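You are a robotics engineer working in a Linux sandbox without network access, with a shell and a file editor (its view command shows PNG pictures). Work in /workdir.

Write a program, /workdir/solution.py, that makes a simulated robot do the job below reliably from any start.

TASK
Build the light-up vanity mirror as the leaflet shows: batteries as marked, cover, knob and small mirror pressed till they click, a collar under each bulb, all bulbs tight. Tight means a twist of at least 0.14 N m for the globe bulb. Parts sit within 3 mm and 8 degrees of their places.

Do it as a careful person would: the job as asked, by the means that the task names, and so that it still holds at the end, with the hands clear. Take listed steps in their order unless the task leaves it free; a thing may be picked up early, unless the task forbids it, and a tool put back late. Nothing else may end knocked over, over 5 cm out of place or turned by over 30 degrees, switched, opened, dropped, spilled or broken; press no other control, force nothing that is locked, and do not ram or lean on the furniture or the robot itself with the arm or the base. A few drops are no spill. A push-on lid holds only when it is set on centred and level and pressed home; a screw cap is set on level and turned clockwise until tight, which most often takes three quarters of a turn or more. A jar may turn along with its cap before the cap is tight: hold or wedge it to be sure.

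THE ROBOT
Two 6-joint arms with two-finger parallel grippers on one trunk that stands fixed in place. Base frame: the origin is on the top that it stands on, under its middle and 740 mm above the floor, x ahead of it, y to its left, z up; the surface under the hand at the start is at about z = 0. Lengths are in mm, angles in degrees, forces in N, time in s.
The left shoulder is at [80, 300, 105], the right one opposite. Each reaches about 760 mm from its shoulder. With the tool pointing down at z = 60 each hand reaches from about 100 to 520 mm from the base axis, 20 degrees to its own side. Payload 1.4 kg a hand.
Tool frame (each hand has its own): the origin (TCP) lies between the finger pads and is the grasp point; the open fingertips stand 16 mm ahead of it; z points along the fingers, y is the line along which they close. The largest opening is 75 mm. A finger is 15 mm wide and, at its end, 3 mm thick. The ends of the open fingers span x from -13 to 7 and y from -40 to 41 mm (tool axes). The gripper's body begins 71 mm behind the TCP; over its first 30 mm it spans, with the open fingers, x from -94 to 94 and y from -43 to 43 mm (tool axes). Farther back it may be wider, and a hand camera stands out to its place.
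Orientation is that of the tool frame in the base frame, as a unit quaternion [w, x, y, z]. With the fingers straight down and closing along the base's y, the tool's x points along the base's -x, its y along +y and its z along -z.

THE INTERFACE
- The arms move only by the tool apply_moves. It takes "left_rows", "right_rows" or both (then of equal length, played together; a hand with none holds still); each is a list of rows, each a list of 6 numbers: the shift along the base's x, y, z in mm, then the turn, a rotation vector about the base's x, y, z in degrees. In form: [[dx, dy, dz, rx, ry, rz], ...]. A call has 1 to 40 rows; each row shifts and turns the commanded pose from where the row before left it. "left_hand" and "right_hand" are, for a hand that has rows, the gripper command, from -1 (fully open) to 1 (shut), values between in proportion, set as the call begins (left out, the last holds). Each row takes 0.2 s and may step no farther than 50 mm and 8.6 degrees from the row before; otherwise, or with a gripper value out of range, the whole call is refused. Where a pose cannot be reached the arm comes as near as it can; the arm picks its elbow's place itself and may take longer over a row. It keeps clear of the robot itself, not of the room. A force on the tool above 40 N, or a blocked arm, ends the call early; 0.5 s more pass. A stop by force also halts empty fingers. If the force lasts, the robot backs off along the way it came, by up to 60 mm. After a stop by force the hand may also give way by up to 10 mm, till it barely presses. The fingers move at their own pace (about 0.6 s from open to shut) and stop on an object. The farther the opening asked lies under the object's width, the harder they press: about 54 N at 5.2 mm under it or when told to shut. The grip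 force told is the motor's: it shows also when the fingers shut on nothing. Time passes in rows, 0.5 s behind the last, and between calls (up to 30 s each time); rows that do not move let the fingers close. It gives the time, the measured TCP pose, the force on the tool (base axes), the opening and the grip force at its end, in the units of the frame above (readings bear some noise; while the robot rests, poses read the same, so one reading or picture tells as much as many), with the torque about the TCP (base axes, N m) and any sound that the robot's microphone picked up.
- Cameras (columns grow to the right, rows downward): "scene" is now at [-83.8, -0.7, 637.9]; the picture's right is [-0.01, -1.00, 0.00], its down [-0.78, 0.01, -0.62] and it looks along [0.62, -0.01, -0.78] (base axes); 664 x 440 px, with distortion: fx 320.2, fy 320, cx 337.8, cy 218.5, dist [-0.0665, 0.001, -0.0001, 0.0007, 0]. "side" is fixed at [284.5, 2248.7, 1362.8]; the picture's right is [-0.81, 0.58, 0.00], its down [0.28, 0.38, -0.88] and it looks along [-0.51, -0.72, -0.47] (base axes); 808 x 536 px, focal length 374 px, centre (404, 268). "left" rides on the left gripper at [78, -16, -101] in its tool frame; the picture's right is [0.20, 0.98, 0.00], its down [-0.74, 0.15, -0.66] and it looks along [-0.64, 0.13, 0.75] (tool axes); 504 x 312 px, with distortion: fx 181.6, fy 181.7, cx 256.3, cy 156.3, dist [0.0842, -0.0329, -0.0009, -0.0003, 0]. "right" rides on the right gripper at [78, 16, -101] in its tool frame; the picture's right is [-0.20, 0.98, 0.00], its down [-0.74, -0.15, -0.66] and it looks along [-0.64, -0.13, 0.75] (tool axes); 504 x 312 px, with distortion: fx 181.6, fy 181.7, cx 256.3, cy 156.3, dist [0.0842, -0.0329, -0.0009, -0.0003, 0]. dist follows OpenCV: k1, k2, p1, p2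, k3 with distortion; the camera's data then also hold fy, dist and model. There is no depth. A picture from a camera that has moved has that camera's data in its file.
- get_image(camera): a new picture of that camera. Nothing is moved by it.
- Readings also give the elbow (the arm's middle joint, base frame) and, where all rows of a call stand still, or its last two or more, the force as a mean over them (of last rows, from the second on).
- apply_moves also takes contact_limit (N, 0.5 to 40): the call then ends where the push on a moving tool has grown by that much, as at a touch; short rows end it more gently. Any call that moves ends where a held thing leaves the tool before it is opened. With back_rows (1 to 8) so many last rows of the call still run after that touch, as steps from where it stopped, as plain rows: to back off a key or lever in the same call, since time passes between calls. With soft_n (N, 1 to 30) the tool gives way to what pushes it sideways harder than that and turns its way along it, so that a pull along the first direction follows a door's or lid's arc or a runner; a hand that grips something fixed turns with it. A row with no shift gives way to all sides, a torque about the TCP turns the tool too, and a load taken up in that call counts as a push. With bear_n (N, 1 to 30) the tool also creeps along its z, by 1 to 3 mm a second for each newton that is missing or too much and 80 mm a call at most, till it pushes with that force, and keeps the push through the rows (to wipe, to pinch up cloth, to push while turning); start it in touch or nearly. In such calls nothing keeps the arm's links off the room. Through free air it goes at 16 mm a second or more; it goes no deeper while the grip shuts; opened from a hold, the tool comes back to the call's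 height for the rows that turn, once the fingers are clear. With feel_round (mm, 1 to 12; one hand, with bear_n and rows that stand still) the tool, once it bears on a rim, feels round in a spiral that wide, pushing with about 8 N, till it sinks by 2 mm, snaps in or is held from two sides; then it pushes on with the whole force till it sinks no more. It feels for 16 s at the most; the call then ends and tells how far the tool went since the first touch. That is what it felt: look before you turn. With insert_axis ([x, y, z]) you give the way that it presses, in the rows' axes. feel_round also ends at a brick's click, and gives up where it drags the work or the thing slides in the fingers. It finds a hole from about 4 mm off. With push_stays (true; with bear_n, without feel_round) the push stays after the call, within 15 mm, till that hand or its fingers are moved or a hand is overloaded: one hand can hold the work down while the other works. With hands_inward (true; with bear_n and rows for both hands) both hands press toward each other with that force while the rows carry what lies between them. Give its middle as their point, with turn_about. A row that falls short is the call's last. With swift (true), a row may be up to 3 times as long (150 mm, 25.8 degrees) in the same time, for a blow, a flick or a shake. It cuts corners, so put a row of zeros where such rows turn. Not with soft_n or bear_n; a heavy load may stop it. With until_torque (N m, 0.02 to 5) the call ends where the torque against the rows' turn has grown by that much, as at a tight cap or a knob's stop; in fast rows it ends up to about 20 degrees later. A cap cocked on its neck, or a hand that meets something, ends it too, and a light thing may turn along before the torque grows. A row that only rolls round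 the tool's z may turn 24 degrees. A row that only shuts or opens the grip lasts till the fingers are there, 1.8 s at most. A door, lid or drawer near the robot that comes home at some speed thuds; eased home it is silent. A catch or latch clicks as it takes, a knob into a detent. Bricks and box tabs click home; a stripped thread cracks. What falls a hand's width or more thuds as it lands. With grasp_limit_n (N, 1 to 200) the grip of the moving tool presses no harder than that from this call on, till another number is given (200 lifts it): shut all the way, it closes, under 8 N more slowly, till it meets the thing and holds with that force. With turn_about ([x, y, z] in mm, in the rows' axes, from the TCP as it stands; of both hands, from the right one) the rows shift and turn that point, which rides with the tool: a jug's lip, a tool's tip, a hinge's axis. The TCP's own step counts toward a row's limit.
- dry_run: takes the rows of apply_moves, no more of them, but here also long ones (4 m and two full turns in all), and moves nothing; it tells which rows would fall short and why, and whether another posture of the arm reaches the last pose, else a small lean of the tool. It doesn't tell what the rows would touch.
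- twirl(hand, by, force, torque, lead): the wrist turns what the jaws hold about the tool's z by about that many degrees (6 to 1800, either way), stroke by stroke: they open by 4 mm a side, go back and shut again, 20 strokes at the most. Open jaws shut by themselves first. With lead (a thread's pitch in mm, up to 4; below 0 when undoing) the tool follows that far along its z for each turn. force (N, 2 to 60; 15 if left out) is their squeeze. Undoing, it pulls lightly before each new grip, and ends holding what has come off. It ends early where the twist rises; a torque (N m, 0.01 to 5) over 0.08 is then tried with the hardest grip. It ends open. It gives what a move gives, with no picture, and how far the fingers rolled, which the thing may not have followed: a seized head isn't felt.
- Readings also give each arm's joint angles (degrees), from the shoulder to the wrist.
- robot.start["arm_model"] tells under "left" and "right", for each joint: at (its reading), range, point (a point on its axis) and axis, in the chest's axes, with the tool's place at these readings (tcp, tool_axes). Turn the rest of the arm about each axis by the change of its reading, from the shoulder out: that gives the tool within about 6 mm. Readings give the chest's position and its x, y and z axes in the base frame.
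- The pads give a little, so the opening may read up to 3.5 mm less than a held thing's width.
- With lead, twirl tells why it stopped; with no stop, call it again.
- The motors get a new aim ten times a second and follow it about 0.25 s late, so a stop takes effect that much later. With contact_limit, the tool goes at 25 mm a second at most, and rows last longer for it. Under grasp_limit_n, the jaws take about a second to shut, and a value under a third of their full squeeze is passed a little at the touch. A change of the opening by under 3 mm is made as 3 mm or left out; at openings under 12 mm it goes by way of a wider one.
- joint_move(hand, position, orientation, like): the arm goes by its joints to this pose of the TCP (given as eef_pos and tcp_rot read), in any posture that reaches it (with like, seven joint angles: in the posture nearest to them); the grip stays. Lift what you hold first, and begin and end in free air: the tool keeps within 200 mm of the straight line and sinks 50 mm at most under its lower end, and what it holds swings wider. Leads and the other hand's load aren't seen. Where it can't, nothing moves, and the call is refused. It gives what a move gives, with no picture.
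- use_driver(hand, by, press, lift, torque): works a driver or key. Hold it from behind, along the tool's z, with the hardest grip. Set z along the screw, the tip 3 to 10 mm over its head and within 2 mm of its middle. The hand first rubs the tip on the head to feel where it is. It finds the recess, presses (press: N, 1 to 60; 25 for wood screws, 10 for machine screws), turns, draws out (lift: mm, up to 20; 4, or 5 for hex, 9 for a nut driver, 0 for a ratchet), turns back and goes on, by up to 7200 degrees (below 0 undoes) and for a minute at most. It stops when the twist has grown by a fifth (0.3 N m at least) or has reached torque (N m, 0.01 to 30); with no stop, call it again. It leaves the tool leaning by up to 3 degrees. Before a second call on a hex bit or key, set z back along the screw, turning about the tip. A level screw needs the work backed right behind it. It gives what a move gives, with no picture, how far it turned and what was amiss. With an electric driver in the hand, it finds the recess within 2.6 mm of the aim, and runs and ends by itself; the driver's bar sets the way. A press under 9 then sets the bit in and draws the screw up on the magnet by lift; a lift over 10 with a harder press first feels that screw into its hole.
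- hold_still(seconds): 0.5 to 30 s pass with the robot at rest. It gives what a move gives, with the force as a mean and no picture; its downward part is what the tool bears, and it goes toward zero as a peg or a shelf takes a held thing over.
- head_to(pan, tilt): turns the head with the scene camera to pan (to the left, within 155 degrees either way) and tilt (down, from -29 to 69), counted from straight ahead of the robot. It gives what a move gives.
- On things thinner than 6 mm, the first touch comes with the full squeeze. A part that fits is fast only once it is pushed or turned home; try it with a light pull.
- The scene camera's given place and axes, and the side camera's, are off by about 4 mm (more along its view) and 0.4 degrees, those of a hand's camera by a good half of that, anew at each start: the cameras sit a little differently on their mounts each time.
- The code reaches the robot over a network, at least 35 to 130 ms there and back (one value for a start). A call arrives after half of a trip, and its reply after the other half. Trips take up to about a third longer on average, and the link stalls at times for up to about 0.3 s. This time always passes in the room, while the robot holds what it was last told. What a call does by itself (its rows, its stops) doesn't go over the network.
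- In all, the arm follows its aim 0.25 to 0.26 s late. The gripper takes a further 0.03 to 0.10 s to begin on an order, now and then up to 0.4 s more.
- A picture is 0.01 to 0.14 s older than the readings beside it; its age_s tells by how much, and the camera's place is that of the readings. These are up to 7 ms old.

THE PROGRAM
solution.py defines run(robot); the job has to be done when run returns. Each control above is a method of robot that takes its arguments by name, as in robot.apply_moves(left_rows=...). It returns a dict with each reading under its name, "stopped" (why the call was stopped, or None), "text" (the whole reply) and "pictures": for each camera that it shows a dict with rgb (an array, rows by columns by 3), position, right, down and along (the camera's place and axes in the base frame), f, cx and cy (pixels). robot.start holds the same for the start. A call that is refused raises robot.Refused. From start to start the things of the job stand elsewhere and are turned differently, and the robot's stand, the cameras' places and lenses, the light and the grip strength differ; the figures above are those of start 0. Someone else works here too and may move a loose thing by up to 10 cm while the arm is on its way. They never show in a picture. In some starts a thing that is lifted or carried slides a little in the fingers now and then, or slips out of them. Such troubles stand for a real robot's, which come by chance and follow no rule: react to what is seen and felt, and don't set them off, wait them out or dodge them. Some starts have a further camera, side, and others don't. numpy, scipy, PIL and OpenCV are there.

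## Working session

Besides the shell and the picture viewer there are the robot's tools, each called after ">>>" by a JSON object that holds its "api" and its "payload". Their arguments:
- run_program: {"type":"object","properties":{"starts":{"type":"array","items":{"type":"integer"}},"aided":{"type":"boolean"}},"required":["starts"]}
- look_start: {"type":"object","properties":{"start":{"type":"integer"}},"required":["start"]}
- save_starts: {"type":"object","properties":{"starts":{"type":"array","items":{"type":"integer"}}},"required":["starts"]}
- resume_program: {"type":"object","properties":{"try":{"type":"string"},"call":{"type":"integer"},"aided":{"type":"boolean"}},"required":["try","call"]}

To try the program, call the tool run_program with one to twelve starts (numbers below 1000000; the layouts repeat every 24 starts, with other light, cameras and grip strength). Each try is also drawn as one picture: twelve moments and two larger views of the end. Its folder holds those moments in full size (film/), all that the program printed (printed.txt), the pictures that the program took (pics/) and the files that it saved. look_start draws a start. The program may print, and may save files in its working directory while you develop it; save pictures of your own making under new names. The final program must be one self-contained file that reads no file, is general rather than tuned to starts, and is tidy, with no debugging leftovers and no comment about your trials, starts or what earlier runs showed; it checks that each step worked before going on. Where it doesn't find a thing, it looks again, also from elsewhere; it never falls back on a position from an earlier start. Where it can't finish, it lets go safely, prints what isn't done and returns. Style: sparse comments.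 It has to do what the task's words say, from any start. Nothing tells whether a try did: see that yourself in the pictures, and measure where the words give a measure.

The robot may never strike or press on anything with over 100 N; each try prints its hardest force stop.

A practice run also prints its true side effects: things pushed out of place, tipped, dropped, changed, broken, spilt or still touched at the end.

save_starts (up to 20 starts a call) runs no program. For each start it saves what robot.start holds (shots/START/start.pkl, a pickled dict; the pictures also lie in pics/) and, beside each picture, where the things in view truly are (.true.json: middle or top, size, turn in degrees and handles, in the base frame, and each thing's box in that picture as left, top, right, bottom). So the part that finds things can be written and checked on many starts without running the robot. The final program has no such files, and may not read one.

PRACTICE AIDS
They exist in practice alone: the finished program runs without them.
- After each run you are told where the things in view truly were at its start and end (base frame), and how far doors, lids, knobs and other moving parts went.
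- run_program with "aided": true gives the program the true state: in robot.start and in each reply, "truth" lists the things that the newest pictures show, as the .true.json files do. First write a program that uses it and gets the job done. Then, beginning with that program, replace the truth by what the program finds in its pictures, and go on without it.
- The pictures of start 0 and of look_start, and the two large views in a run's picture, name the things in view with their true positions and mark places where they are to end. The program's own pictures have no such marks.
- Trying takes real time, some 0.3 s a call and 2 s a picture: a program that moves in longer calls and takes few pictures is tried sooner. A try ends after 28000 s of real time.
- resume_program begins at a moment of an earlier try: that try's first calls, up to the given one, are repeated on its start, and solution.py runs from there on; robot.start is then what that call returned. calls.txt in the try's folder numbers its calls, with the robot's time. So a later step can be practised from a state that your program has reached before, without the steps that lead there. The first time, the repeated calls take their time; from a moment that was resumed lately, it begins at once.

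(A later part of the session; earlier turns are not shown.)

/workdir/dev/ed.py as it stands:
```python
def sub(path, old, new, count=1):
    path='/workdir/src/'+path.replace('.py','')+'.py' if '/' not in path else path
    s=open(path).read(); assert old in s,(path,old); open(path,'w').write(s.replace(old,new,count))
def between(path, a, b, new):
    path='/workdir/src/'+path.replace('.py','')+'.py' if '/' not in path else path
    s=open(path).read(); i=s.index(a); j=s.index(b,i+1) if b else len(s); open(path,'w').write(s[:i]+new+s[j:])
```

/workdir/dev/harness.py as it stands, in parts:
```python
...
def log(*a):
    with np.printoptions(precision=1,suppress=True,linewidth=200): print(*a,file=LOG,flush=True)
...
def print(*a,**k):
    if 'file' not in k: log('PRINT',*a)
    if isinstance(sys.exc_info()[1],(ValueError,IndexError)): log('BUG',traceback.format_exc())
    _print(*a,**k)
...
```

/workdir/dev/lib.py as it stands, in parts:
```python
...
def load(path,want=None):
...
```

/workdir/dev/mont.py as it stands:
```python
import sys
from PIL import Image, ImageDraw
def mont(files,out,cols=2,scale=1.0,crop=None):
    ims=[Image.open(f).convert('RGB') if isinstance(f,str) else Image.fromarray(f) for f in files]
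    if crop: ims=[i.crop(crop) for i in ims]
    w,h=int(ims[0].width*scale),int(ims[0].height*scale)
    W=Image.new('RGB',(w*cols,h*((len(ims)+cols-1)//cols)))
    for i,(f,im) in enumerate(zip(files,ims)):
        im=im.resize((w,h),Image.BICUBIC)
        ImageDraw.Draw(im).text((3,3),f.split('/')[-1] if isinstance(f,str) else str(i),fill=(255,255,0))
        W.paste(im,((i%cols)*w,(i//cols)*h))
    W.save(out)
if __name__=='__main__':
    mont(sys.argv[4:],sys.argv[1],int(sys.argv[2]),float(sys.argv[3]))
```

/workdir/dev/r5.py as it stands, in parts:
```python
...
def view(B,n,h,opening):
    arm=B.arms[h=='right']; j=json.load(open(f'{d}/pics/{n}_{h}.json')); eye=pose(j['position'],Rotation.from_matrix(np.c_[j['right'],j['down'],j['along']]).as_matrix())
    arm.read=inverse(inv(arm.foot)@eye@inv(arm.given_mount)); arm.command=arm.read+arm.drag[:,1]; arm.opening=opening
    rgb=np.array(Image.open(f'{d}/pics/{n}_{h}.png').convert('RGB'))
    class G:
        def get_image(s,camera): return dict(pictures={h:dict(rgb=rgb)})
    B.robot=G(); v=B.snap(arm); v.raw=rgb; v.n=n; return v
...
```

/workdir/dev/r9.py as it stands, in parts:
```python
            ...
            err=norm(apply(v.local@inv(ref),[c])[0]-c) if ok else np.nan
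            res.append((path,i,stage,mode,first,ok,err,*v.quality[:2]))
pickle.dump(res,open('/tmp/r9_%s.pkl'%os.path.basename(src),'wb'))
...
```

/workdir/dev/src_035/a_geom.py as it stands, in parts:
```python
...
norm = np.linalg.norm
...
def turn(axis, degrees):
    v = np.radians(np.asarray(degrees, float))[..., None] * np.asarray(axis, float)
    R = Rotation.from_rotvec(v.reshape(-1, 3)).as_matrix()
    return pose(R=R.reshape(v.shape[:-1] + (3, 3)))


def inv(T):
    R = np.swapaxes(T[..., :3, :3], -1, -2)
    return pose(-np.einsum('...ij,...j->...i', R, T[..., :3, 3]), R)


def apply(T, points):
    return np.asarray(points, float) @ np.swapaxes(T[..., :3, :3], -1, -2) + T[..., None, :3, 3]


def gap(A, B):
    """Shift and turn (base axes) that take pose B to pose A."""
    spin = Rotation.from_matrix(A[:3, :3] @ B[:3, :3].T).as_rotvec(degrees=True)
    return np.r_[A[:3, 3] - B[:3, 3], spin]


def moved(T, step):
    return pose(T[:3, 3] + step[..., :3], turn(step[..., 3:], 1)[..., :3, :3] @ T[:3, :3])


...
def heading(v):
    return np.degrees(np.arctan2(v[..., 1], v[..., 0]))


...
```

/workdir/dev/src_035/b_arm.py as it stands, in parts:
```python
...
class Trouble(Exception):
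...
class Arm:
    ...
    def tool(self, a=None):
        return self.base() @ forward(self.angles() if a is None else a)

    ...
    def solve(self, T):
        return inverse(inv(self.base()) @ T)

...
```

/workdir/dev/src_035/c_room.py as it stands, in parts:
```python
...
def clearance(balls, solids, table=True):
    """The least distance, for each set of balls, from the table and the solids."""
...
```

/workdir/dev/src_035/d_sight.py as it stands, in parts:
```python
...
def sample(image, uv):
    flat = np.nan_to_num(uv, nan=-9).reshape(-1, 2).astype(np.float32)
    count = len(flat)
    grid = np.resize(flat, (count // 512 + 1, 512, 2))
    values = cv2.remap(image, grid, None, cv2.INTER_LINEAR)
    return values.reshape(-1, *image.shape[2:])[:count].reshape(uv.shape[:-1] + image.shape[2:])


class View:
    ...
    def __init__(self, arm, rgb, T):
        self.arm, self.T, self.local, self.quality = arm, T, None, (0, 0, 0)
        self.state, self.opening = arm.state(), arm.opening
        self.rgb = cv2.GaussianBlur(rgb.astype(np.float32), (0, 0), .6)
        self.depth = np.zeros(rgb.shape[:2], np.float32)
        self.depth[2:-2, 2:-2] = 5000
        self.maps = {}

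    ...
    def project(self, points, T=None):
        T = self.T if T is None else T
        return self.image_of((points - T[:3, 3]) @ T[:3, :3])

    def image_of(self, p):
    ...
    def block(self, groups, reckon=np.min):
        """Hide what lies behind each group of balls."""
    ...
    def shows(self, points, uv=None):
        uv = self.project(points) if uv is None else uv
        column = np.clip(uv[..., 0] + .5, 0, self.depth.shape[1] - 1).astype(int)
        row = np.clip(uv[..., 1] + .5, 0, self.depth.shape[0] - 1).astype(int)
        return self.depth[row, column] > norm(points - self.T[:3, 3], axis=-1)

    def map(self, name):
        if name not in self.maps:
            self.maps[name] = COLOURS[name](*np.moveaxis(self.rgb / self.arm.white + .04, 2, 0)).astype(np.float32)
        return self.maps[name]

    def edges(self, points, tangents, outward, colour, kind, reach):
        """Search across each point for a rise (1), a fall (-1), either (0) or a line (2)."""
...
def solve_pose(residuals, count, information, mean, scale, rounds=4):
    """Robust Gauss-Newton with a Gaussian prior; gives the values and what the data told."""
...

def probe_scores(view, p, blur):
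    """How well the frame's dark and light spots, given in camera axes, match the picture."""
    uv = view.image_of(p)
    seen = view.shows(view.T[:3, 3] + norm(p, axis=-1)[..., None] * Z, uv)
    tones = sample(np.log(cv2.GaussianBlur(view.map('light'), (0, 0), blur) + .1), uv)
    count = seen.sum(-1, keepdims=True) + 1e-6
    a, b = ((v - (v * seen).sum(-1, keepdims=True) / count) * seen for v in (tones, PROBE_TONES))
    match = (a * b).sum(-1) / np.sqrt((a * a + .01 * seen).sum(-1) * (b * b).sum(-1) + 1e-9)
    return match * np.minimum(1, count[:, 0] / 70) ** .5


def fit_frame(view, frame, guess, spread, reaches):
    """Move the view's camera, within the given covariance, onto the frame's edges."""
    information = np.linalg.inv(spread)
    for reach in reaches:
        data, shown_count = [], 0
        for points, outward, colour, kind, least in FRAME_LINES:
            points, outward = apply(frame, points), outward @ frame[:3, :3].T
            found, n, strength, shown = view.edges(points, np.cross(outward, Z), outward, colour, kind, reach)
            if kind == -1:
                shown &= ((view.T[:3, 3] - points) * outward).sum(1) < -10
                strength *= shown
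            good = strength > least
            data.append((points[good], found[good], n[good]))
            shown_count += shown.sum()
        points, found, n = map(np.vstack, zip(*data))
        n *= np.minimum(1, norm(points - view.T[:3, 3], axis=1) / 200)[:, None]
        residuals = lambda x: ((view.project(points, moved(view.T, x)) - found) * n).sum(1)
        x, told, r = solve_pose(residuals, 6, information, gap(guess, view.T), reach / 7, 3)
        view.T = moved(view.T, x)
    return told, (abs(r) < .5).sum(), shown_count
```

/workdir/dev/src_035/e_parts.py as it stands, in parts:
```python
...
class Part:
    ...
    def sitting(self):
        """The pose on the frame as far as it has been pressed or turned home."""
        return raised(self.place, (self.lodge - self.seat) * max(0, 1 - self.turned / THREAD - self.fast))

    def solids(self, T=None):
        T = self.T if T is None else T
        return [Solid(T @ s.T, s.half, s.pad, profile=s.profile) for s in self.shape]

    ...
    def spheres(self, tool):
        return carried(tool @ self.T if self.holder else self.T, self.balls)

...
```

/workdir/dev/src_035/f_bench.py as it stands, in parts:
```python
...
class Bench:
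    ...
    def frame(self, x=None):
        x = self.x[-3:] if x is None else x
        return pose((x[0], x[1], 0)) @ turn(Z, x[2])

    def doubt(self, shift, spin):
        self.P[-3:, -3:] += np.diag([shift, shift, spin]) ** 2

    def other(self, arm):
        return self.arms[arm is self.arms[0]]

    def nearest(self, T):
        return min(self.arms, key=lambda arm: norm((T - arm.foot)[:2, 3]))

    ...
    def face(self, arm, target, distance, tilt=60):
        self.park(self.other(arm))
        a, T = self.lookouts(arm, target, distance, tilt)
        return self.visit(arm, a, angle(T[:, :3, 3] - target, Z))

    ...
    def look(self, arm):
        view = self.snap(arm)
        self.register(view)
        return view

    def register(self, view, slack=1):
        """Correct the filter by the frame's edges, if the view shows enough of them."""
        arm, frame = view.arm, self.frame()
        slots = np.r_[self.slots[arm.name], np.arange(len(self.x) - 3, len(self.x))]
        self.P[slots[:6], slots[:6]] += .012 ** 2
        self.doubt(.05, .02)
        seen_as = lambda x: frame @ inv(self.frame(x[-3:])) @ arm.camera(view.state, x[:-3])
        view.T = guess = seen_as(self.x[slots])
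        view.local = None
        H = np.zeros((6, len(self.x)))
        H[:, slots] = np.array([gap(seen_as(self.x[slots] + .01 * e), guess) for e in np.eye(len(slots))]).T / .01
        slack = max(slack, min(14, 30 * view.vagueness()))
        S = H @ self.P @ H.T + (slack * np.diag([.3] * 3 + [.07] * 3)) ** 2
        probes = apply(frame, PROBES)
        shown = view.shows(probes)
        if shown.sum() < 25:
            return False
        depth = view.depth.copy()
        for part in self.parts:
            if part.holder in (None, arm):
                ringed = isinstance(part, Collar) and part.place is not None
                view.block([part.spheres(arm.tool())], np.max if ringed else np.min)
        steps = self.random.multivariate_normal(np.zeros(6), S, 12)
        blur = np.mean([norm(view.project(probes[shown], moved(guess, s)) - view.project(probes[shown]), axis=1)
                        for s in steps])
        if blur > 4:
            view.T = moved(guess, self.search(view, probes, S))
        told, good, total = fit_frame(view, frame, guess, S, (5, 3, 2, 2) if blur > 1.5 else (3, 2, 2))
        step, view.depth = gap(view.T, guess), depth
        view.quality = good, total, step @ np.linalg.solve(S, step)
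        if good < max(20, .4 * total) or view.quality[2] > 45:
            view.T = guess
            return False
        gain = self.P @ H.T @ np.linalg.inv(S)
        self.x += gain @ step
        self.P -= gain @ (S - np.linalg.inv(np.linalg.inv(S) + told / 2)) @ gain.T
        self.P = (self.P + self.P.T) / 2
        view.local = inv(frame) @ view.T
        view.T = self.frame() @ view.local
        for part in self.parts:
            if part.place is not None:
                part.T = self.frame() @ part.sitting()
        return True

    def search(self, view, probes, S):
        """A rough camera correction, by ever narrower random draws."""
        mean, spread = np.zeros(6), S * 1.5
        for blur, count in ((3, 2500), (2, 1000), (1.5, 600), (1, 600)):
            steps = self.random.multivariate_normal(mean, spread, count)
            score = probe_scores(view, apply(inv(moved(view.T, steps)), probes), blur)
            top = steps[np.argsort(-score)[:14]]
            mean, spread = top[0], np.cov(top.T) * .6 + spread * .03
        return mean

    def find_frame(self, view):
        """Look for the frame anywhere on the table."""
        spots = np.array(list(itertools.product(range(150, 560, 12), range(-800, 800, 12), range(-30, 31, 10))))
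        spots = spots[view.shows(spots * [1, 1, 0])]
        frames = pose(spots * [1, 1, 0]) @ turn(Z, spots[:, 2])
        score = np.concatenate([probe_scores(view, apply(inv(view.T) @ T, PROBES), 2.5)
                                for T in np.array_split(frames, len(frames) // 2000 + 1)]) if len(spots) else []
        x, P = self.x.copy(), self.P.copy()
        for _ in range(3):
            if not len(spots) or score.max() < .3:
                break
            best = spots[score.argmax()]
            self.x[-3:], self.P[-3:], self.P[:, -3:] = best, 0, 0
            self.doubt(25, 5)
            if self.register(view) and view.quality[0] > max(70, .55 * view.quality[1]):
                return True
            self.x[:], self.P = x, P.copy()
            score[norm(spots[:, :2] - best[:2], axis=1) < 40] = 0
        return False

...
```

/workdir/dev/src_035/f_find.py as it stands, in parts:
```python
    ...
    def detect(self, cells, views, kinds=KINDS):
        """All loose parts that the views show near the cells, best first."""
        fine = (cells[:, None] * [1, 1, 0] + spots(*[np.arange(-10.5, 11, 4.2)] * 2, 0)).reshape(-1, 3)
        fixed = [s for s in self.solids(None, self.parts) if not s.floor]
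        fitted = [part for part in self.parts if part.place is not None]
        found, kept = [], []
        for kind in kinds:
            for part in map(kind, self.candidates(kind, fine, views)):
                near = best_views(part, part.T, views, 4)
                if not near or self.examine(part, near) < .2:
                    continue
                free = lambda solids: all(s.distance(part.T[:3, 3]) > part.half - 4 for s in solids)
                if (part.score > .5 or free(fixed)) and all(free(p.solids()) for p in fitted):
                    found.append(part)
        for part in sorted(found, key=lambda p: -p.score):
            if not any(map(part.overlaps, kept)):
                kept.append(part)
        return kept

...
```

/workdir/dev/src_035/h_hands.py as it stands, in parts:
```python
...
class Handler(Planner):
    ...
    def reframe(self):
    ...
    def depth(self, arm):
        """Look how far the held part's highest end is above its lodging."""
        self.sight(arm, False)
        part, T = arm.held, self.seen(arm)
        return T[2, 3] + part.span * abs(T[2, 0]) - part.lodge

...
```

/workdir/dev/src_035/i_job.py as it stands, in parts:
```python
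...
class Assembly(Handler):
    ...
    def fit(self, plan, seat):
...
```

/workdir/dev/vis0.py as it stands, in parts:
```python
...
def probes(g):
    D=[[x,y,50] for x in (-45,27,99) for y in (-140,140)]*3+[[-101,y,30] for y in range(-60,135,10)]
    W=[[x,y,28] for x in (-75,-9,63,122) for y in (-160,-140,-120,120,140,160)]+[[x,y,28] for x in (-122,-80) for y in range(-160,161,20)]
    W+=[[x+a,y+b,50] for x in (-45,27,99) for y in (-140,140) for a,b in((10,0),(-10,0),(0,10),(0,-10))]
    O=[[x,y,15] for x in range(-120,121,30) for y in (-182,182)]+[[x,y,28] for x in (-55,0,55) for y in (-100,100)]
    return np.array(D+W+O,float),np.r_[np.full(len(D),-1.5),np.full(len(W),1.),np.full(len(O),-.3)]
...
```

```bash
cd /workdir; python - <<'E'
exec(open('/workdir/dev/ed.py').read())
between('d_sight','def probe_scores','def fit_frame','''def probe_scores(view, T, fitted, blur):
    """How well the frame's dark and light spots and the parts on it match, for its poses T in camera axes."""
    def read(points, image):
        p = apply(T, points)
        uv = view.image_of(p)
        seen = view.shows(view.T[:3, 3] + norm(p, axis=-1)[..., None] * Z, uv)
        return sample(cv2.GaussianBlur(image, (0, 0), blur), uv), seen

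    covers = [solid for part in fitted for solid in part.solids(part.sitting())]
    bare = clearance(np.c_[PROBES + 8 * Z, 0 * PROBE_TONES][:, None], covers, False) > 0
    tones, seen = read(PROBES[bare], view.map('light'))
    count = seen.sum(-1, keepdims=True) + 1e-6
    a, b = ((v - (v * seen).sum(-1, keepdims=True) / count) * seen for v in (np.log(tones + .1), PROBE_TONES[bare]))
    match = (a * b).sum(-1) / np.sqrt((a * a + .01 * seen).sum(-1) * (b * b).sum(-1) + 1e-9)
    total, share = 0, 1
    for colour in ('gold', 'pink'):
        marks = [np.c_[apply(part.sitting(), points), np.full(len(points), weight / len(points))]
                 for part in fitted for name, weight, points in part.marks if name == colour]
        if marks:
            marks = np.vstack(marks)
            values, seen = read(marks[:, :3], view.map(colour))
            total, share = total + (values * seen) @ marks[:, 3], share + seen @ np.maximum(marks[:, 3], 0)
    return match * np.minimum(1, count[:, 0] / 70) ** .5 + total / share


''')
between('d_sight','def fit_frame',None,'''def fit_frame(view, frame, guess, spread, reaches):
    """Move the view's camera, within the given covariance, onto the frame's edges.

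    Also counts the edge points that are found and in sight, for the frame's x and y apart.
    """
    information = np.linalg.inv(spread)
    for reach in reaches:
        data, in_sight = [], 0
        for points, facing, colour, kind, least in FRAME_LINES:
            points, outward = apply(frame, points), facing @ frame[:3, :3].T
            found, n, strength, shown = view.edges(points, np.cross(outward, Z), outward, colour, kind, reach)
            if kind == -1:
                shown &= ((view.T[:3, 3] - points) * outward).sum(1) < -10
                strength *= shown
            good = strength > least
            data.append((points[good], found[good], n[good], facing[good, :2] ** 2))
            in_sight = in_sight + shown @ facing[:, :2] ** 2
        points, found, n, ways = map(np.vstack, zip(*data))
        n *= np.minimum(1, norm(points - view.T[:3, 3], axis=1) / 200)[:, None]
        residuals = lambda x: ((view.project(points, moved(view.T, x)) - found) * n).sum(1)
        x, told, r = solve_pose(residuals, 6, information, gap(guess, view.T), reach / 7, 3)
        view.T = moved(view.T, x)
    return told, (abs(r) < .5) @ ways, in_sight
''')
between('f_bench','        depth = view.depth.copy()\n','        gain = self.P @ H.T','''        steps = self.random.multivariate_normal(np.zeros(6), S, 12)
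        blur = np.mean([norm(view.project(probes[shown], moved(guess, s)) - view.project(probes[shown]), axis=1)
                        for s in steps])
        trial = copy.copy(view)
        trial.depth = view.depth.copy()
        trial.block([arm.held.spheres(arm.tool())] if arm.held else [])
        starts = [guess] + ([moved(guess, self.search(trial, S))] if blur > 4 else [])
        fits = [self.match(trial, start, S, (5, 3, 2, 2) if blur > 1.5 else (3, 2, 2)) for start in starts]
        T, told, good, total = max(fits, key=lambda fit: (fit[2] ** 2 / (fit[3] + 5)).sum())
        step = gap(T, guess)
        view.quality = good.sum(), total.sum(), step @ np.linalg.solve(S, step)
        view.ways = good, total, blur, norm(apply(T @ inv(guess), probes[shown]) - probes[shown], axis=1).mean()
        if good.sum() < max(20, .4 * total.sum()) or view.quality[2] > 45:
            return False
        view.T = T
''')
between('f_bench','    def search(self','    def find_frame','''    def fitted(self):
        return [part for part in self.parts if part.place is not None]

    def match(self, view, start, S, reaches):
        """Fit the frame's edges from one start, leaving out what the parts hide."""
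        trial = copy.copy(view)
        trial.T, trial.depth = start, view.depth.copy()
        for part in self.parts:
            if not part.holder:
                ringed = isinstance(part, Collar) and part.place is not None
                trial.block([part.spheres(None)], np.max if ringed else np.min)
        result = fit_frame(trial, self.frame(), view.T, S, reaches)
        return trial.T, *result

    def search(self, view, S):
        """A rough camera correction, by ever narrower random draws."""
        mean, spread = np.zeros(6), S * 1.5
        for blur, count in ((3, 2500), (2, 1000), (1.5, 600), (1, 600)):
            steps = self.random.multivariate_normal(mean, spread, count)
            score = probe_scores(view, inv(moved(view.T, steps)) @ self.frame(), self.fitted(), blur)
            top = steps[np.argsort(-score)[:14]]
            mean, spread = top[0], np.cov(top.T) * .6 + spread * .03
        return mean

''')
sub('f_bench','probe_scores(view, apply(inv(view.T) @ T, PROBES), 2.5)','probe_scores(view, inv(view.T) @ T, self.fitted(), 2.5)')
sub('f_bench','''        for part in self.parts:
            if part.place is not None:
                part.T = self.frame() @ part.sitting()
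''','''        for part in self.fitted():
            part.T = self.frame() @ part.sitting()
''')
sub('f_find','''        fitted = [part for part in self.parts if part.place is not None]
''','')
sub('f_find','for p in fitted):','for p in self.fitted()):')
E
sed -i 's/res.append((path,i,stage,mode,first,ok,err,\*v.quality\[:2\]))/res.append((path,i,stage,mode,first,ok,err,*v.quality[:2],*(np.hstack(v.ways) if hasattr(v,"ways") else [0]*6)))/' dev/r9.py; python dev/r9.py src 3
```

```text
stage 0 mode 0 n 28 right 26 wrong 0 (at first try 0 ) none 2
stage 0 mode 1 n 28 right 26 wrong 0 (at first try 0 ) none 2
stage 0 mode 2 n 28 right 21 wrong 5 (at first try 3 ) none 2
stage 1 mode 0 n 108 right 108 wrong 0 (at first try 0 ) none 0
stage 1 mode 1 n 108 right 108 wrong 0 (at first try 0 ) none 0
stage 1 mode 2 n 108 right 88 wrong 13 (at first try 9 ) none 7
stage 2 mode 0 n 95 right 95 wrong 0 (at first try 0 ) none 0
stage 2 mode 1 n 95 right 94 wrong 1 (at first try 1 ) none 0
stage 2 mode 2 n 95 right 63 wrong 23 (at first try 13 ) none 9
78s
```

```bash
cd /workdir; python - <<'E'
import pickle,numpy as np
np.set_printoptions(precision=1,suppress=True,linewidth=200)
R=pickle.load(open('/tmp/r9_src.pkl','rb'))
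print('WRONG: stage mode first ok err good total | gx gy tx ty blur shift')
for r in R:
    if r[6]>=3: print(r[0],r[1],np.array(r[2:],float))
A=np.array([r[2:] for r in R if r[6]<3],float)
g,t=A[:,7:9],A[:,9:11]
sh=(g+1e-9)/(t+1e-9)
w=np.where(t>=8,sh,9).min(1)
print('right: weakest share pct',np.percentile(w,[0,1,2,5,10,25]))
print(A[np.argsort(w)[:25]])
E
```

```text
WRONG: stage mode first ok err good total | gx gy tx ty blur shift
34/7 854 [ 2.   2.   0.   1.  11.1 56.  92.  46.7  9.3 68.8 23.2  4.7 20.9]
34/7 866 [  2.    1.    1.    1.    4.2  50.  106.   49.    1.   84.5  21.5   4.2   3.6]
34/7 866 [ 2.   2.   0.   1.  12.  47.  98.  42.6  4.4 79.  19.  11.7 19.3]
34/18 825 [  2.    2.    1.    1.    8.1  84.  139.   84.    0.   91.   48.    0.5   1.4]
34/18 1035 [ 2.   2.   1.   1.  10.8 33.  79.  29.   4.  39.  40.   0.9  0.7]
35/50 114 [ 0.   2.   1.   1.   9.2 46.  99.  45.8  0.2 69.  30.   0.9  0.2]
35/50 440 [  1.    2.    1.    1.    8.8  63.  152.   60.1   2.9  89.   63.    1.    1. ]
35/50 447 [ 1.   2.   1.   1.  15.5 40.  88.  39.4  0.6 55.  33.   1.1  0.4]
35/50 516 [  1.    2.    1.    1.   16.9  61.  145.   53.6   7.4  87.   58.    0.7   0.9]
35/50 659 [ 1.   2.   0.   1.   3.8 40.  62.  24.1 15.9 46.  16.   6.7  9.1]
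35/50 735 [ 2.   2.   1.   1.  17.7 41.  74.  28.3 12.7 50.  24.   1.3  1.5]
35/50 853 [  2.    2.    1.    1.   10.4  54.  133.   54.    0.   88.   45.    0.7   0.2]
35/50 961 [ 2.   2.   1.   1.   8.1 33.  71.  25.8  7.2 48.1 22.9  0.8  0.1]
35/50 991 [ 2.   2.   0.   1.  16.3 56.  98.  54.2  1.7 72.  26.   5.8 13.2]
35/50 1006 [  2.    2.    0.    1.   10.4  60.  102.   56.    4.   72.   30.    5.6  12.4]
35/53 109 [ 0.   2.   0.   1.   4.2 48.  97.  23.4 24.6 55.  42.   6.  14.8]
35/53 217 [ 1.   2.   0.   1.  19.2 32.  62.  23.2  8.8 31.4 30.6  6.5 11.6]
35/53 362 [ 1.   2.   0.   1.  11.3 22.  48.   9.8 12.2 34.  14.   4.7  6.1]
35/53 398 [ 1.   2.   0.   1.   6.4 56.  92.  49.2  6.8 64.6 27.4  6.  10.5]
35/53 409 [  1.    2.    1.    1.   11.9  52.  101.   50.8   1.2  66.2  34.8   0.7   0.6]
35/53 614 [  1.    2.    1.    1.    4.   59.  106.   34.9  24.1  54.   52.    0.4   4.1]
35/53 825 [ 2.   2.   1.   1.   8.7 32.  74.  17.1 14.9 49.7 24.3  0.9  1.5]
35/53 909 [ 2.   2.   1.   1.  11.6 39.  65.   2.  37.  18.  47.   1.   0.9]
35/53 960 [ 2.   2.   1.   1.  19.5 34.  79.  32.   2.  62.  17.   0.9  0.4]
35/53 1013 [ 2.   2.   1.   1.   7.1 39.  52.  25.7 13.3 39.  13.   1.   2. ]
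35/53 1035 [ 2.   2.   1.   1.  12.1 36.  66.  36.   0.  51.  15.   0.8  1.5]
35/53 1057 [ 2.   2.   0.   1.   9.3 53.  75.  52.   1.  53.  22.   3.9 11. ]
35/53 1070 [ 2.   2.   1.   1.  19.5 27.  58.  23.2  3.8 47.  11.   0.7  0.3]
35/53 1108 [ 2.   2.   0.   1.  14.9 32.  77.   4.8 27.2 32.4 44.6  7.  12.6]
35/54 90 [ 0.   2.   1.   1.   4.8 53.  56.  26.6 26.4 33.  23.   5.3 16.8]
35/54 99 [ 0.   2.   0.   1.  17.3 42.  86.  38.1  3.9 62.6 23.4  6.3 12.8]
35/54 191 [ 0.   2.   1.   1.  18.1 36.  83.   3.9 32.1 31.3 51.7  0.8  1.2]
35/54 348 [ 1.   2.   1.   1.  17.  43.  98.  42.2  0.8 68.  30.   0.8  0.3]
35/54 423 [ 1.   2.   1.   1.  12.8 27.  35.  16.2 10.8 21.9 13.1  4.9  5. ]
35/54 556 [ 1.   2.   1.   1.   8.6 49.  78.  41.2  7.8 57.4 20.6  0.7  0.6]
35/54 570 [ 1.   2.   1.   1.   6.2 38.  78.  35.2  2.7 59.8 18.2  0.8  1.6]
35/54 782 [ 2.   2.   1.   1.   9.3 32.  78.  29.3  2.7 54.7 23.3  1.   0.7]
35/54 798 [ 2.   2.   1.   1.  15.2 32.  75.  24.   8.  55.2 19.8  1.1  0.9]
35/54 854 [ 2.   2.   0.   1.   3.5 53.  65.  31.1 21.9 48.2 16.8  8.9 19.3]
35/54 898 [ 2.   2.   0.   1.   8.9 25.  57.  19.8  5.2 39.4 17.6  9.4 17.9]
35/54 1065 [ 2.   2.   0.   1.   3.1 50.  59.  30.8 19.2 41.8 17.2  4.9 10.7]
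35/54 1078 [ 2.   2.   0.   1.   6.2 71.  89.  59.  12.  63.  26.   5.2  8.1]
right: weakest share pct [0.1 0.2 0.3 0.3 0.4 0.5]
[[  0.    2.    0.    1.    0.6  41.  101.   39.4   1.6  71.9  29.1   5.7  10.6]
 [  2.    0.    1.    1.    0.4  33.   74.    6.   27.   34.   40.    0.6   0.7]
 [  2.    1.    1.    1.    0.4  33.   74.    6.   27.   34.   40.    3.2   0.7]
 [  2.    2.    0.    1.    2.2  45.   90.   41.    4.   69.   21.   10.5  16.1]
 [  2.    1.    1.    1.    0.4  23.   44.   20.    3.   29.   15.    3.2   0.4]
 [  2.    0.    1.    1.    0.2  23.   50.    4.   19.   19.   31.    1.    0.5]
 [  2.    0.    1.    1.    0.7  45.  102.   38.7   6.3  72.5  29.5   0.5   2. ]
 [  2.    1.    1.    1.    0.4  61.  102.   54.7   6.3  72.5  29.5   2.7   2.4]
 [  1.    2.    0.    1.    2.8  47.  115.    9.9  37.1  45.   70.   11.3   6.9]
 [  2.    1.    1.    1.    0.3  29.   62.    6.   23.   25.   37.    4.5   0.9]
 [  2.    0.    1.    1.    0.3  36.   75.    9.   27.   35.   40.    0.8   0.9]
 [  2.    0.    1.    1.    0.2  49.   99.   44.    5.   80.   19.    1.    0.7]
 [  2.    1.    1.    1.    0.2  47.   97.   42.    5.   78.   19.    4.4   0.2]
 [  2.    1.    1.    1.    0.2  25.   51.    5.   20.   19.   32.    4.3   0.6]
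 [  2.    0.    1.    1.    0.2  47.   97.   42.    5.   78.   19.    0.9   0.2]
 [  2.    1.    1.    1.    0.3  24.   44.   20.    4.   29.   15.    2.9   0.3]
 [  2.    0.    1.    1.    0.4  23.   44.   19.    4.   29.   15.    0.7   0.3]
 [  2.    0.    1.    1.    0.2  53.  102.   44.9   8.1  73.   29.    0.7   0.7]
 [  2.    0.    1.    1.    0.5  26.   61.    7.   19.   25.   36.    0.8   0.7]
 [  2.    0.    1.    1.    0.4  29.   60.    7.   22.   25.   35.    0.7   0.5]
 [  2.    1.    1.    1.    0.5  30.   60.    7.   23.   24.   36.    5.3   0.6]
 [  0.    2.    0.    1.    1.6  70.  120.   52.7  17.3  62.   58.    6.8  19.9]
 [  2.    2.    0.    1.    1.7  46.   62.    6.   40.   20.   42.    5.8  11.9]
 [  2.    0.    1.    1.    0.3  25.   45.   20.    5.   29.   16.    0.7   0.2]
 [  2.    1.    1.    1.    0.3  38.   75.   11.   27.   35.   40.    3.6   0.9]]
```

```bash
cd /workdir; python - <<'E'
exec(open('/workdir/dev/ed.py').read())
between('f_bench','        view.ways = good','        view.T = T\n','''        view.ways = good, total, blur, norm(apply(T @ inv(guess), probes[shown]) - probes[shown], axis=1).mean()
        shift = norm(apply(T @ inv(guess), probes[shown]) - probes[shown], axis=1).mean()
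        fair = good.sum() > max(20, .4 * total.sum()) and (good > .25 * (total - 3)).all()
        sure = good.sum() > .5 * total.sum() and (good > np.maximum(12, .45 * total)).all()
        if not (sure or fair and shift < 5) or view.quality[2] > 45:
            return False
        view.sure = sure
''')
sub('f_bench','        view.local = None\n','        view.local, view.sure = None, False\n')
sub('d_sight','self.arm, self.T, self.local, self.quality = arm, T, None, (0, 0, 0)','self.arm, self.T, self.local, self.sure, self.quality = arm, T, None, False, (0, 0, 0)')
E
python dev/r9.py src 3;  python - <<'E'
import pickle,numpy as np
np.set_printoptions(precision=1,suppress=True,linewidth=200)
R=pickle.load(open('/tmp/r9_src.pkl','rb'))
print('WRONG: stage mode first ok err good total | gx gy tx ty blur shift')
for r in R:
    if r[6]>=3 or (r[3]<2 and not r[5]): print(r[0],r[1],np.array(r[2:],float))
E
```

```text
stage 0 mode 0 n 28 right 26 wrong 0 (at first try 0 ) none 2
stage 0 mode 1 n 28 right 26 wrong 0 (at first try 0 ) none 2
stage 0 mode 2 n 28 right 17 wrong 1 (at first try 1 ) none 10
stage 1 mode 0 n 108 right 108 wrong 0 (at first try 0 ) none 0
stage 1 mode 1 n 108 right 108 wrong 0 (at first try 0 ) none 0
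stage 1 mode 2 n 108 right 92 wrong 3 (at first try 2 ) none 13
stage 2 mode 0 n 95 right 95 wrong 0 (at first try 0 ) none 0
stage 2 mode 1 n 95 right 95 wrong 0 (at first try 0 ) none 0
stage 2 mode 2 n 95 right 52 wrong 8 (at first try 6 ) none 35
70s
WRONG: stage mode first ok err good total | gx gy tx ty blur shift
34/7 192 [ 0.  0.  0.  0. nan 49. 82.  0.  0.  0.  0.  0.  0.]
34/7 192 [ 0.  1.  0.  0. nan 49. 82.  0.  0.  0.  0.  0.  0.]
35/50 659 [ 1.   2.   0.   1.   3.8 40.  62.  24.1 15.9 46.  16.   6.7  9.1]
35/50 735 [ 2.   2.   1.   1.  17.7 41.  74.  28.3 12.7 50.  24.   1.3  1.5]
35/50 961 [ 2.   2.   1.   1.   8.1 33.  71.  25.8  7.2 48.1 22.9  0.8  0.1]
35/53 614 [  1.    2.    1.    1.    4.   59.  106.   34.9  24.1  54.   52.    0.4   4.1]
35/53 825 [ 2.   2.   1.   1.   8.7 32.  74.  17.1 14.9 49.7 24.3  0.9  1.5]
35/53 1013 [ 2.   2.   1.   1.   7.1 39.  52.  25.7 13.3 39.  13.   1.   2. ]
35/53 1070 [ 2.   2.   1.   1.  19.5 27.  58.  23.2  3.8 47.  11.   0.7  0.3]
35/54 90 [ 0.   2.   1.   1.   4.8 53.  56.  26.6 26.4 33.  23.   5.3 16.8]
35/54 226 [ 0.  0.  0.  0. nan 49. 72.  0.  0.  0.  0.  0.  0.]
35/54 226 [ 0.  1.  0.  0. nan 49. 72.  0.  0.  0.  0.  0.  0.]
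35/54 556 [ 1.   2.   1.   1.   8.6 49.  78.  41.2  7.8 57.4 20.6  0.7  0.6]
35/54 798 [ 2.   2.   1.   1.  15.2 32.  75.  24.   8.  55.2 19.8  1.1  0.9]
35/54 854 [ 2.   2.   0.   1.   3.5 53.  65.  31.1 21.9 48.2 16.8  8.9 19.3]
35/54 1065 [ 2.   2.   0.   1.   3.1 50.  59.  30.8 19.2 41.8 17.2  4.9 10.7]
```

```bash
cd /workdir; python - <<'E'
exec(open('/workdir/dev/ed.py').read())
between('h_hands','    def reframe(self)','    def hover','''    def reframe(self):
        """Look at the whole frame from one side after another, until its place is beyond doubt."""
        near, seen = self.nearest(self.frame()), False
        for arm in (near, near, self.other(near)) * 2:
            if self.face(arm, self.frame()[:3, 3] + 30 * Z + self.random.normal(0, 20, 3), (300, 420), 50):
                view = self.look(arm)
                if not view.sure or view.quality[0] < .6 * view.quality[1]:
                    self.doubt(8, 2)
                    if not self.register(view):
                        self.find_frame(view)
                if view.sure:
                    return
                seen = seen or view.local is not None
        if not seen:
            raise Trouble('the mirror frame is not to be seen')

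''')
E
cat > dev/r10.py <<'E'
# wide views: how often sure; recovery from big shifts by the reframe logic
exec(open('dev/lib.py').read())
res=[]; t0=time.time()
for path in ['34/7','34/11','34/18','34/20','35/50','35/53','35/54','30/13','30/23','29/17']:
    d='runs/%03d_start%s'%(int(path.split('/')[0]),path.split('/')[1])
    states={int(os.path.basename(f).split('.')[0]):pickle.load(open(f,'rb')) for f in glob.glob(d+'/*.state')}
    def wide(d):
        if d['local'] is None: return False
        p=apply(inv(d['local']),[(0,0,30)])[0]; return d['n']>min(states) and 270<norm(p)<450 and abs(p[0]/p[2])<.5 and -.65<p[1]/p[2]<-.1
    D,B,V=load(path,wide)
    for i,v in list(V.items())[-8:]:
        st=states[max(k for k in states if k<=i)]; ref=v.local.copy(); fr=v.frame; depth=v.depth.copy()
        fitted=[p for p in st['parts'] if p.place is not None]; rng=np.random.default_rng(i); row=[]
        for size in (0,8,18,40,90):
            B.x[:]=st['x']; B.x[-3:]=[*fr[:2,3],heading(fr[:3,0])]; B.P=st['P'].copy(); B.parts=list(fitted); B.random=np.random.default_rng(i)
            B.x[-3:]+=[*(size*turn(Z,rng.choice([0,90,180,270,45]))[:2,0]),rng.normal(0,size/12)]
            for p in B.parts: p.T=B.frame()@p.sitting()
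            v.depth=depth.copy(); B.register(v)
            if not v.sure or v.quality[0]<.6*v.quality[1]:
                B.doubt(8,2)
                if not B.register(v): B.find_frame(v)
            err=norm((v.local@inv(ref))[:2,3]+30*(v.local@inv(ref))[:2,2]) if v.local is not None else np.nan
            row.append('%s%4.1f'%('S' if v.sure else ' ',err))
            if not size: w=np.hstack(v.ways[:2]).round()
        print(path,i,len(fitted),w,*row,flush=True)
print(time.time()-t0)
E
python dev/r10.py
```

```text
34/7 909 16 [51. 48. 76. 61.] S 0.1 S 0.2 S 0.2 S 0.1   nan
34/7 910 16 [53. 47. 76. 61.] S 0.1 S 0.2 S 0.2 S 0.1   nan
34/7 953 17 [88. 35. 83. 44.] S 0.1 S 0.0 S 0.0 S 0.0 S 0.0
34/7 968 17 [74. 45. 90. 46.] S 0.0 S 0.1 S 0.1 S 0.1   nan
34/7 995 17 [68. 45. 79. 52.] S 0.1 S 0.0 S 0.0 S 0.0 S 0.1
34/7 1052 17 [29. 16. 47. 18.] S 0.1 S 0.7 S 0.2 S 0.6   nan
34/7 1054 17 [21. 15. 44. 18.] S 0.3 S 0.6 S 0.8   nan   nan
34/7 1064 17 [24.  8. 45. 21.]   0.2   nan   nan   nan   nan
34/11 978 15 [63. 25. 80. 46.] S 0.2 S 0.1 S 0.2 S 0.1   nan
34/11 1033 16 [56. 40. 65. 47.] S 0.0 S 0.1 S 0.1 S 0.1 S 0.1
34/11 1064 16 [27. 16. 51. 16.] S 5.9 S 5.3 S 5.3   nan   nan
34/11 1104 16 [30. 13. 48. 28.] S 0.1   nan S 0.1   nan   nan
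34/11 1226 17 [69. 31. 69. 35.] S 0.1 S 0.0 S 0.0 S 0.0 S 0.0
34/11 1231 17 [57. 17. 69. 19.] S 0.1 S 0.3 S 0.1 S 0.1   nan
34/11 1246 17 [33. 14. 46. 19.] S 0.2 S 0.4 S 0.5 S 0.8   nan
34/11 1259 17 [12.  7. 93. 46.]   nan S 5.4   nan   nan   nan
34/18 895 15 [34. 17. 64. 26.] S 0.0 S 9.9   nan S10.1   nan
34/18 1082 16 [78. 65. 94. 79.] S 0.1 S 0.2 S 0.2 S 0.2 S 0.2
34/18 1083 16 [78. 67. 94. 79.] S 0.1 S 0.1 S 0.2 S 0.2   nan
34/18 1108 17 [64. 48. 70. 54.] S 0.0 S 0.1 S 0.1 S 0.2 S 0.1
34/18 1128 17 [85. 66. 90. 52.] S 0.0 S 0.1 S 0.1 S 0.1 S 0.1
34/18 1167 17 [27. 18. 44. 20.] S 0.1 S 0.4 S 0.7   nan   nan
34/18 1169 17 [24. 19. 45. 18.] S 0.0 S 0.5   nan S 0.3   nan
34/18 1173 17 [19. 12. 45. 18.]   4.8   4.8   nan   nan   nan
34/20 1158 17 [40. 52. 55. 57.] S 0.1 S 0.6 S 0.6 S 0.5 S 0.6
34/20 1201 17 [84. 26. 84. 26.] S 0.1 S 0.0   nan   nan   nan
34/20 1215 17 [47.  7. 52.  3.]   0.4   nan   nan   nan   nan
34/20 1242 17 [73. 30. 81. 39.] S 0.1 S 0.1 S 0.1 S 0.1 S 0.1
34/20 1274 17 [32. 19. 42. 22.] S 0.1 S 0.1 S 0.1 S 0.2   nan
34/20 1276 17 [31. 13. 39. 19.] S 0.2   nan S 0.2   nan   nan
34/20 1280 17 [25.  6. 41. 18.]   2.6   nan  16.5   nan   nan
34/20 1285 17 [ 8.  6. 93. 36.]   nan   nan   nan   nan   nan
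35/50 853 15 [65. 23. 87. 45.] S 0.1 S 0.1 S 0.1 S 0.1   nan
35/50 904 15 [65. 32. 79. 48.] S 0.0 S 0.1 S 0.1   nan   nan
35/50 905 15 [65. 34. 79. 48.] S 0.0 S 0.1 S 0.1   nan   nan
35/50 930 16 [66. 17. 72. 21.] S 0.0 S 0.0   nan   nan   nan
35/50 961 16 [34. 18. 53. 27.] S 0.1 S 0.2 S 0.2   nan   nan
35/50 1055 17 [31. 18. 42. 22.] S 0.1 S 0.5 S 0.4 S 0.4   nan
35/50 1057 17 [29. 13. 42. 17.] S 0.5   nan S 0.3  261.9   nan
35/50 1066 17 [28.  8. 44. 22.]   0.4   nan   nan   nan   nan
35/53 1032 17 [55. 19. 57. 26.] S 0.0 S 0.1 S 0.1 S 0.1   nan
35/53 1043 17 [45. 14. 59. 10.] S 0.1 S 0.6 S 0.5 S 0.7   nan
35/53 1052 17 [60. 60. 65. 61.] S 0.0 S 0.1 S 0.2 S 0.2 S 0.1
35/53 1063 17 [41. 14. 56. 10.] S 0.6 S 0.6 S 0.6 S 0.7   nan
35/53 1090 17 [32. 17. 41. 20.] S 0.1 S 0.1 S 0.1   nan   nan
35/53 1092 17 [29. 13. 42. 17.] S 0.2 S 0.3 S 0.4 S 0.7   nan
35/53 1096 17 [22. 10. 41. 17.]   2.2   nan S 1.1 S 1.2   nan
35/53 1101 17 [26.  8. 43. 22.]   0.0   nan   nan   nan   nan
35/54 984 17 [80. 33. 80. 35.] S 0.1 S 0.1 S 0.1 S 0.3 S 0.2
35/54 1005 17 [80. 32. 88. 42.] S 0.1 S 0.1 S 0.1 S 0.1 S 0.1
35/54 1009 17 [75. 28. 81. 27.] S 0.2 S 0.3 S 0.4 S 0.2   nan
35/54 1026 17 [65. 26. 65. 27.] S 0.1 S 0.0 S 0.1 S 0.1   nan
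35/54 1063 17 [31. 21. 43. 21.] S 0.3 S 0.0 S 0.1 S 0.2   nan
35/54 1065 17 [27. 14. 40. 20.] S 0.3   nan S 0.9   nan   nan
35/54 1069 17 [23.  9. 41. 16.]   1.2   nan   nan   nan   nan
35/54 1074 17 [38.  8. 46. 22.]   0.3   nan   nan   nan   nan
30/13 689 14 [50. 14. 63. 24.] S 0.1   nan   nan S 0.1   nan
30/13 782 15 [40. 17. 59. 25.] S 0.1   nan   nan S 0.3   nan
30/13 786 15 [68. 24. 86. 45.] S 0.0 S 0.1 S 0.1 S 0.1 S 0.1
30/13 841 16 [87. 43. 88. 46.] S 0.0 S 0.1 S 0.1 S 0.1 S 0.1
30/13 971 17 [77. 51. 78. 53.] S 0.0 S 0.1 S 0.0 S 0.1 S 0.0
30/13 1002 17 [33. 20. 46. 25.] S 0.1 S 0.3 S 0.4   nan   nan
30/13 1004 17 [30. 14. 45. 18.] S 0.1 S 0.5 S 0.5   nan   nan
30/13 1013 17 [38.  9. 47. 25.]   0.4   nan   nan   nan   nan
30/23 1029 16 [78. 65. 84. 74.] S 0.0 S 0.1 S 0.1 S 0.1 S 0.1
30/23 1044 16 [56. 68. 58. 68.] S 0.0 S 0.0 S 0.0 S 0.0 S 0.0
30/23 1129 17 [44. 44. 51. 48.] S 0.0 S 0.2 S 0.2 S 0.2   nan
30/23 1135 17 [41. 51. 49. 53.] S 0.0 S 0.1 S 0.1 S 0.1 S 0.1
30/23 1172 17 [29. 20. 43. 20.] S 0.2 S 0.6 S 0.7   nan   nan
30/23 1174 17 [32. 16. 45. 18.] S 0.3 S 0.9 S 0.8 S 1.1   nan
30/23 1179 17 [20.  9. 46. 16.]   1.2   nan   nan   nan   nan
30/23 1184 17 [34.  9. 43. 20.]   1.9   7.5   nan   nan   nan
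29/17 1235 17 [29. 17. 39. 22.] S 0.0 S 0.5 S 0.5 S 0.7   nan
29/17 1271 17 [30. 16. 39. 21.] S 0.0 S 0.3 S 0.3 S 0.3   nan
29/17 1306 17 [27. 16. 39. 20.] S 0.1 S 0.1 S 0.1 S 0.2   nan
29/17 1334 17 [30. 18. 40. 21.] S 0.1 S 0.5 S 0.3   nan   nan
29/17 1341 17 [69. 31. 75. 33.] S 0.0 S 0.1   nan   nan   nan
29/17 1359 17 [30. 17. 42. 19.] S 0.4 S 0.4 S 0.5 S 0.6   nan
29/17 1361 17 [26. 14. 42. 19.] S 0.4 S 0.5 S 0.6   nan   nan
29/17 1373 17 [26.  7. 44. 20.]   0.6   nan   nan   nan   nan
200.7677206993103
```

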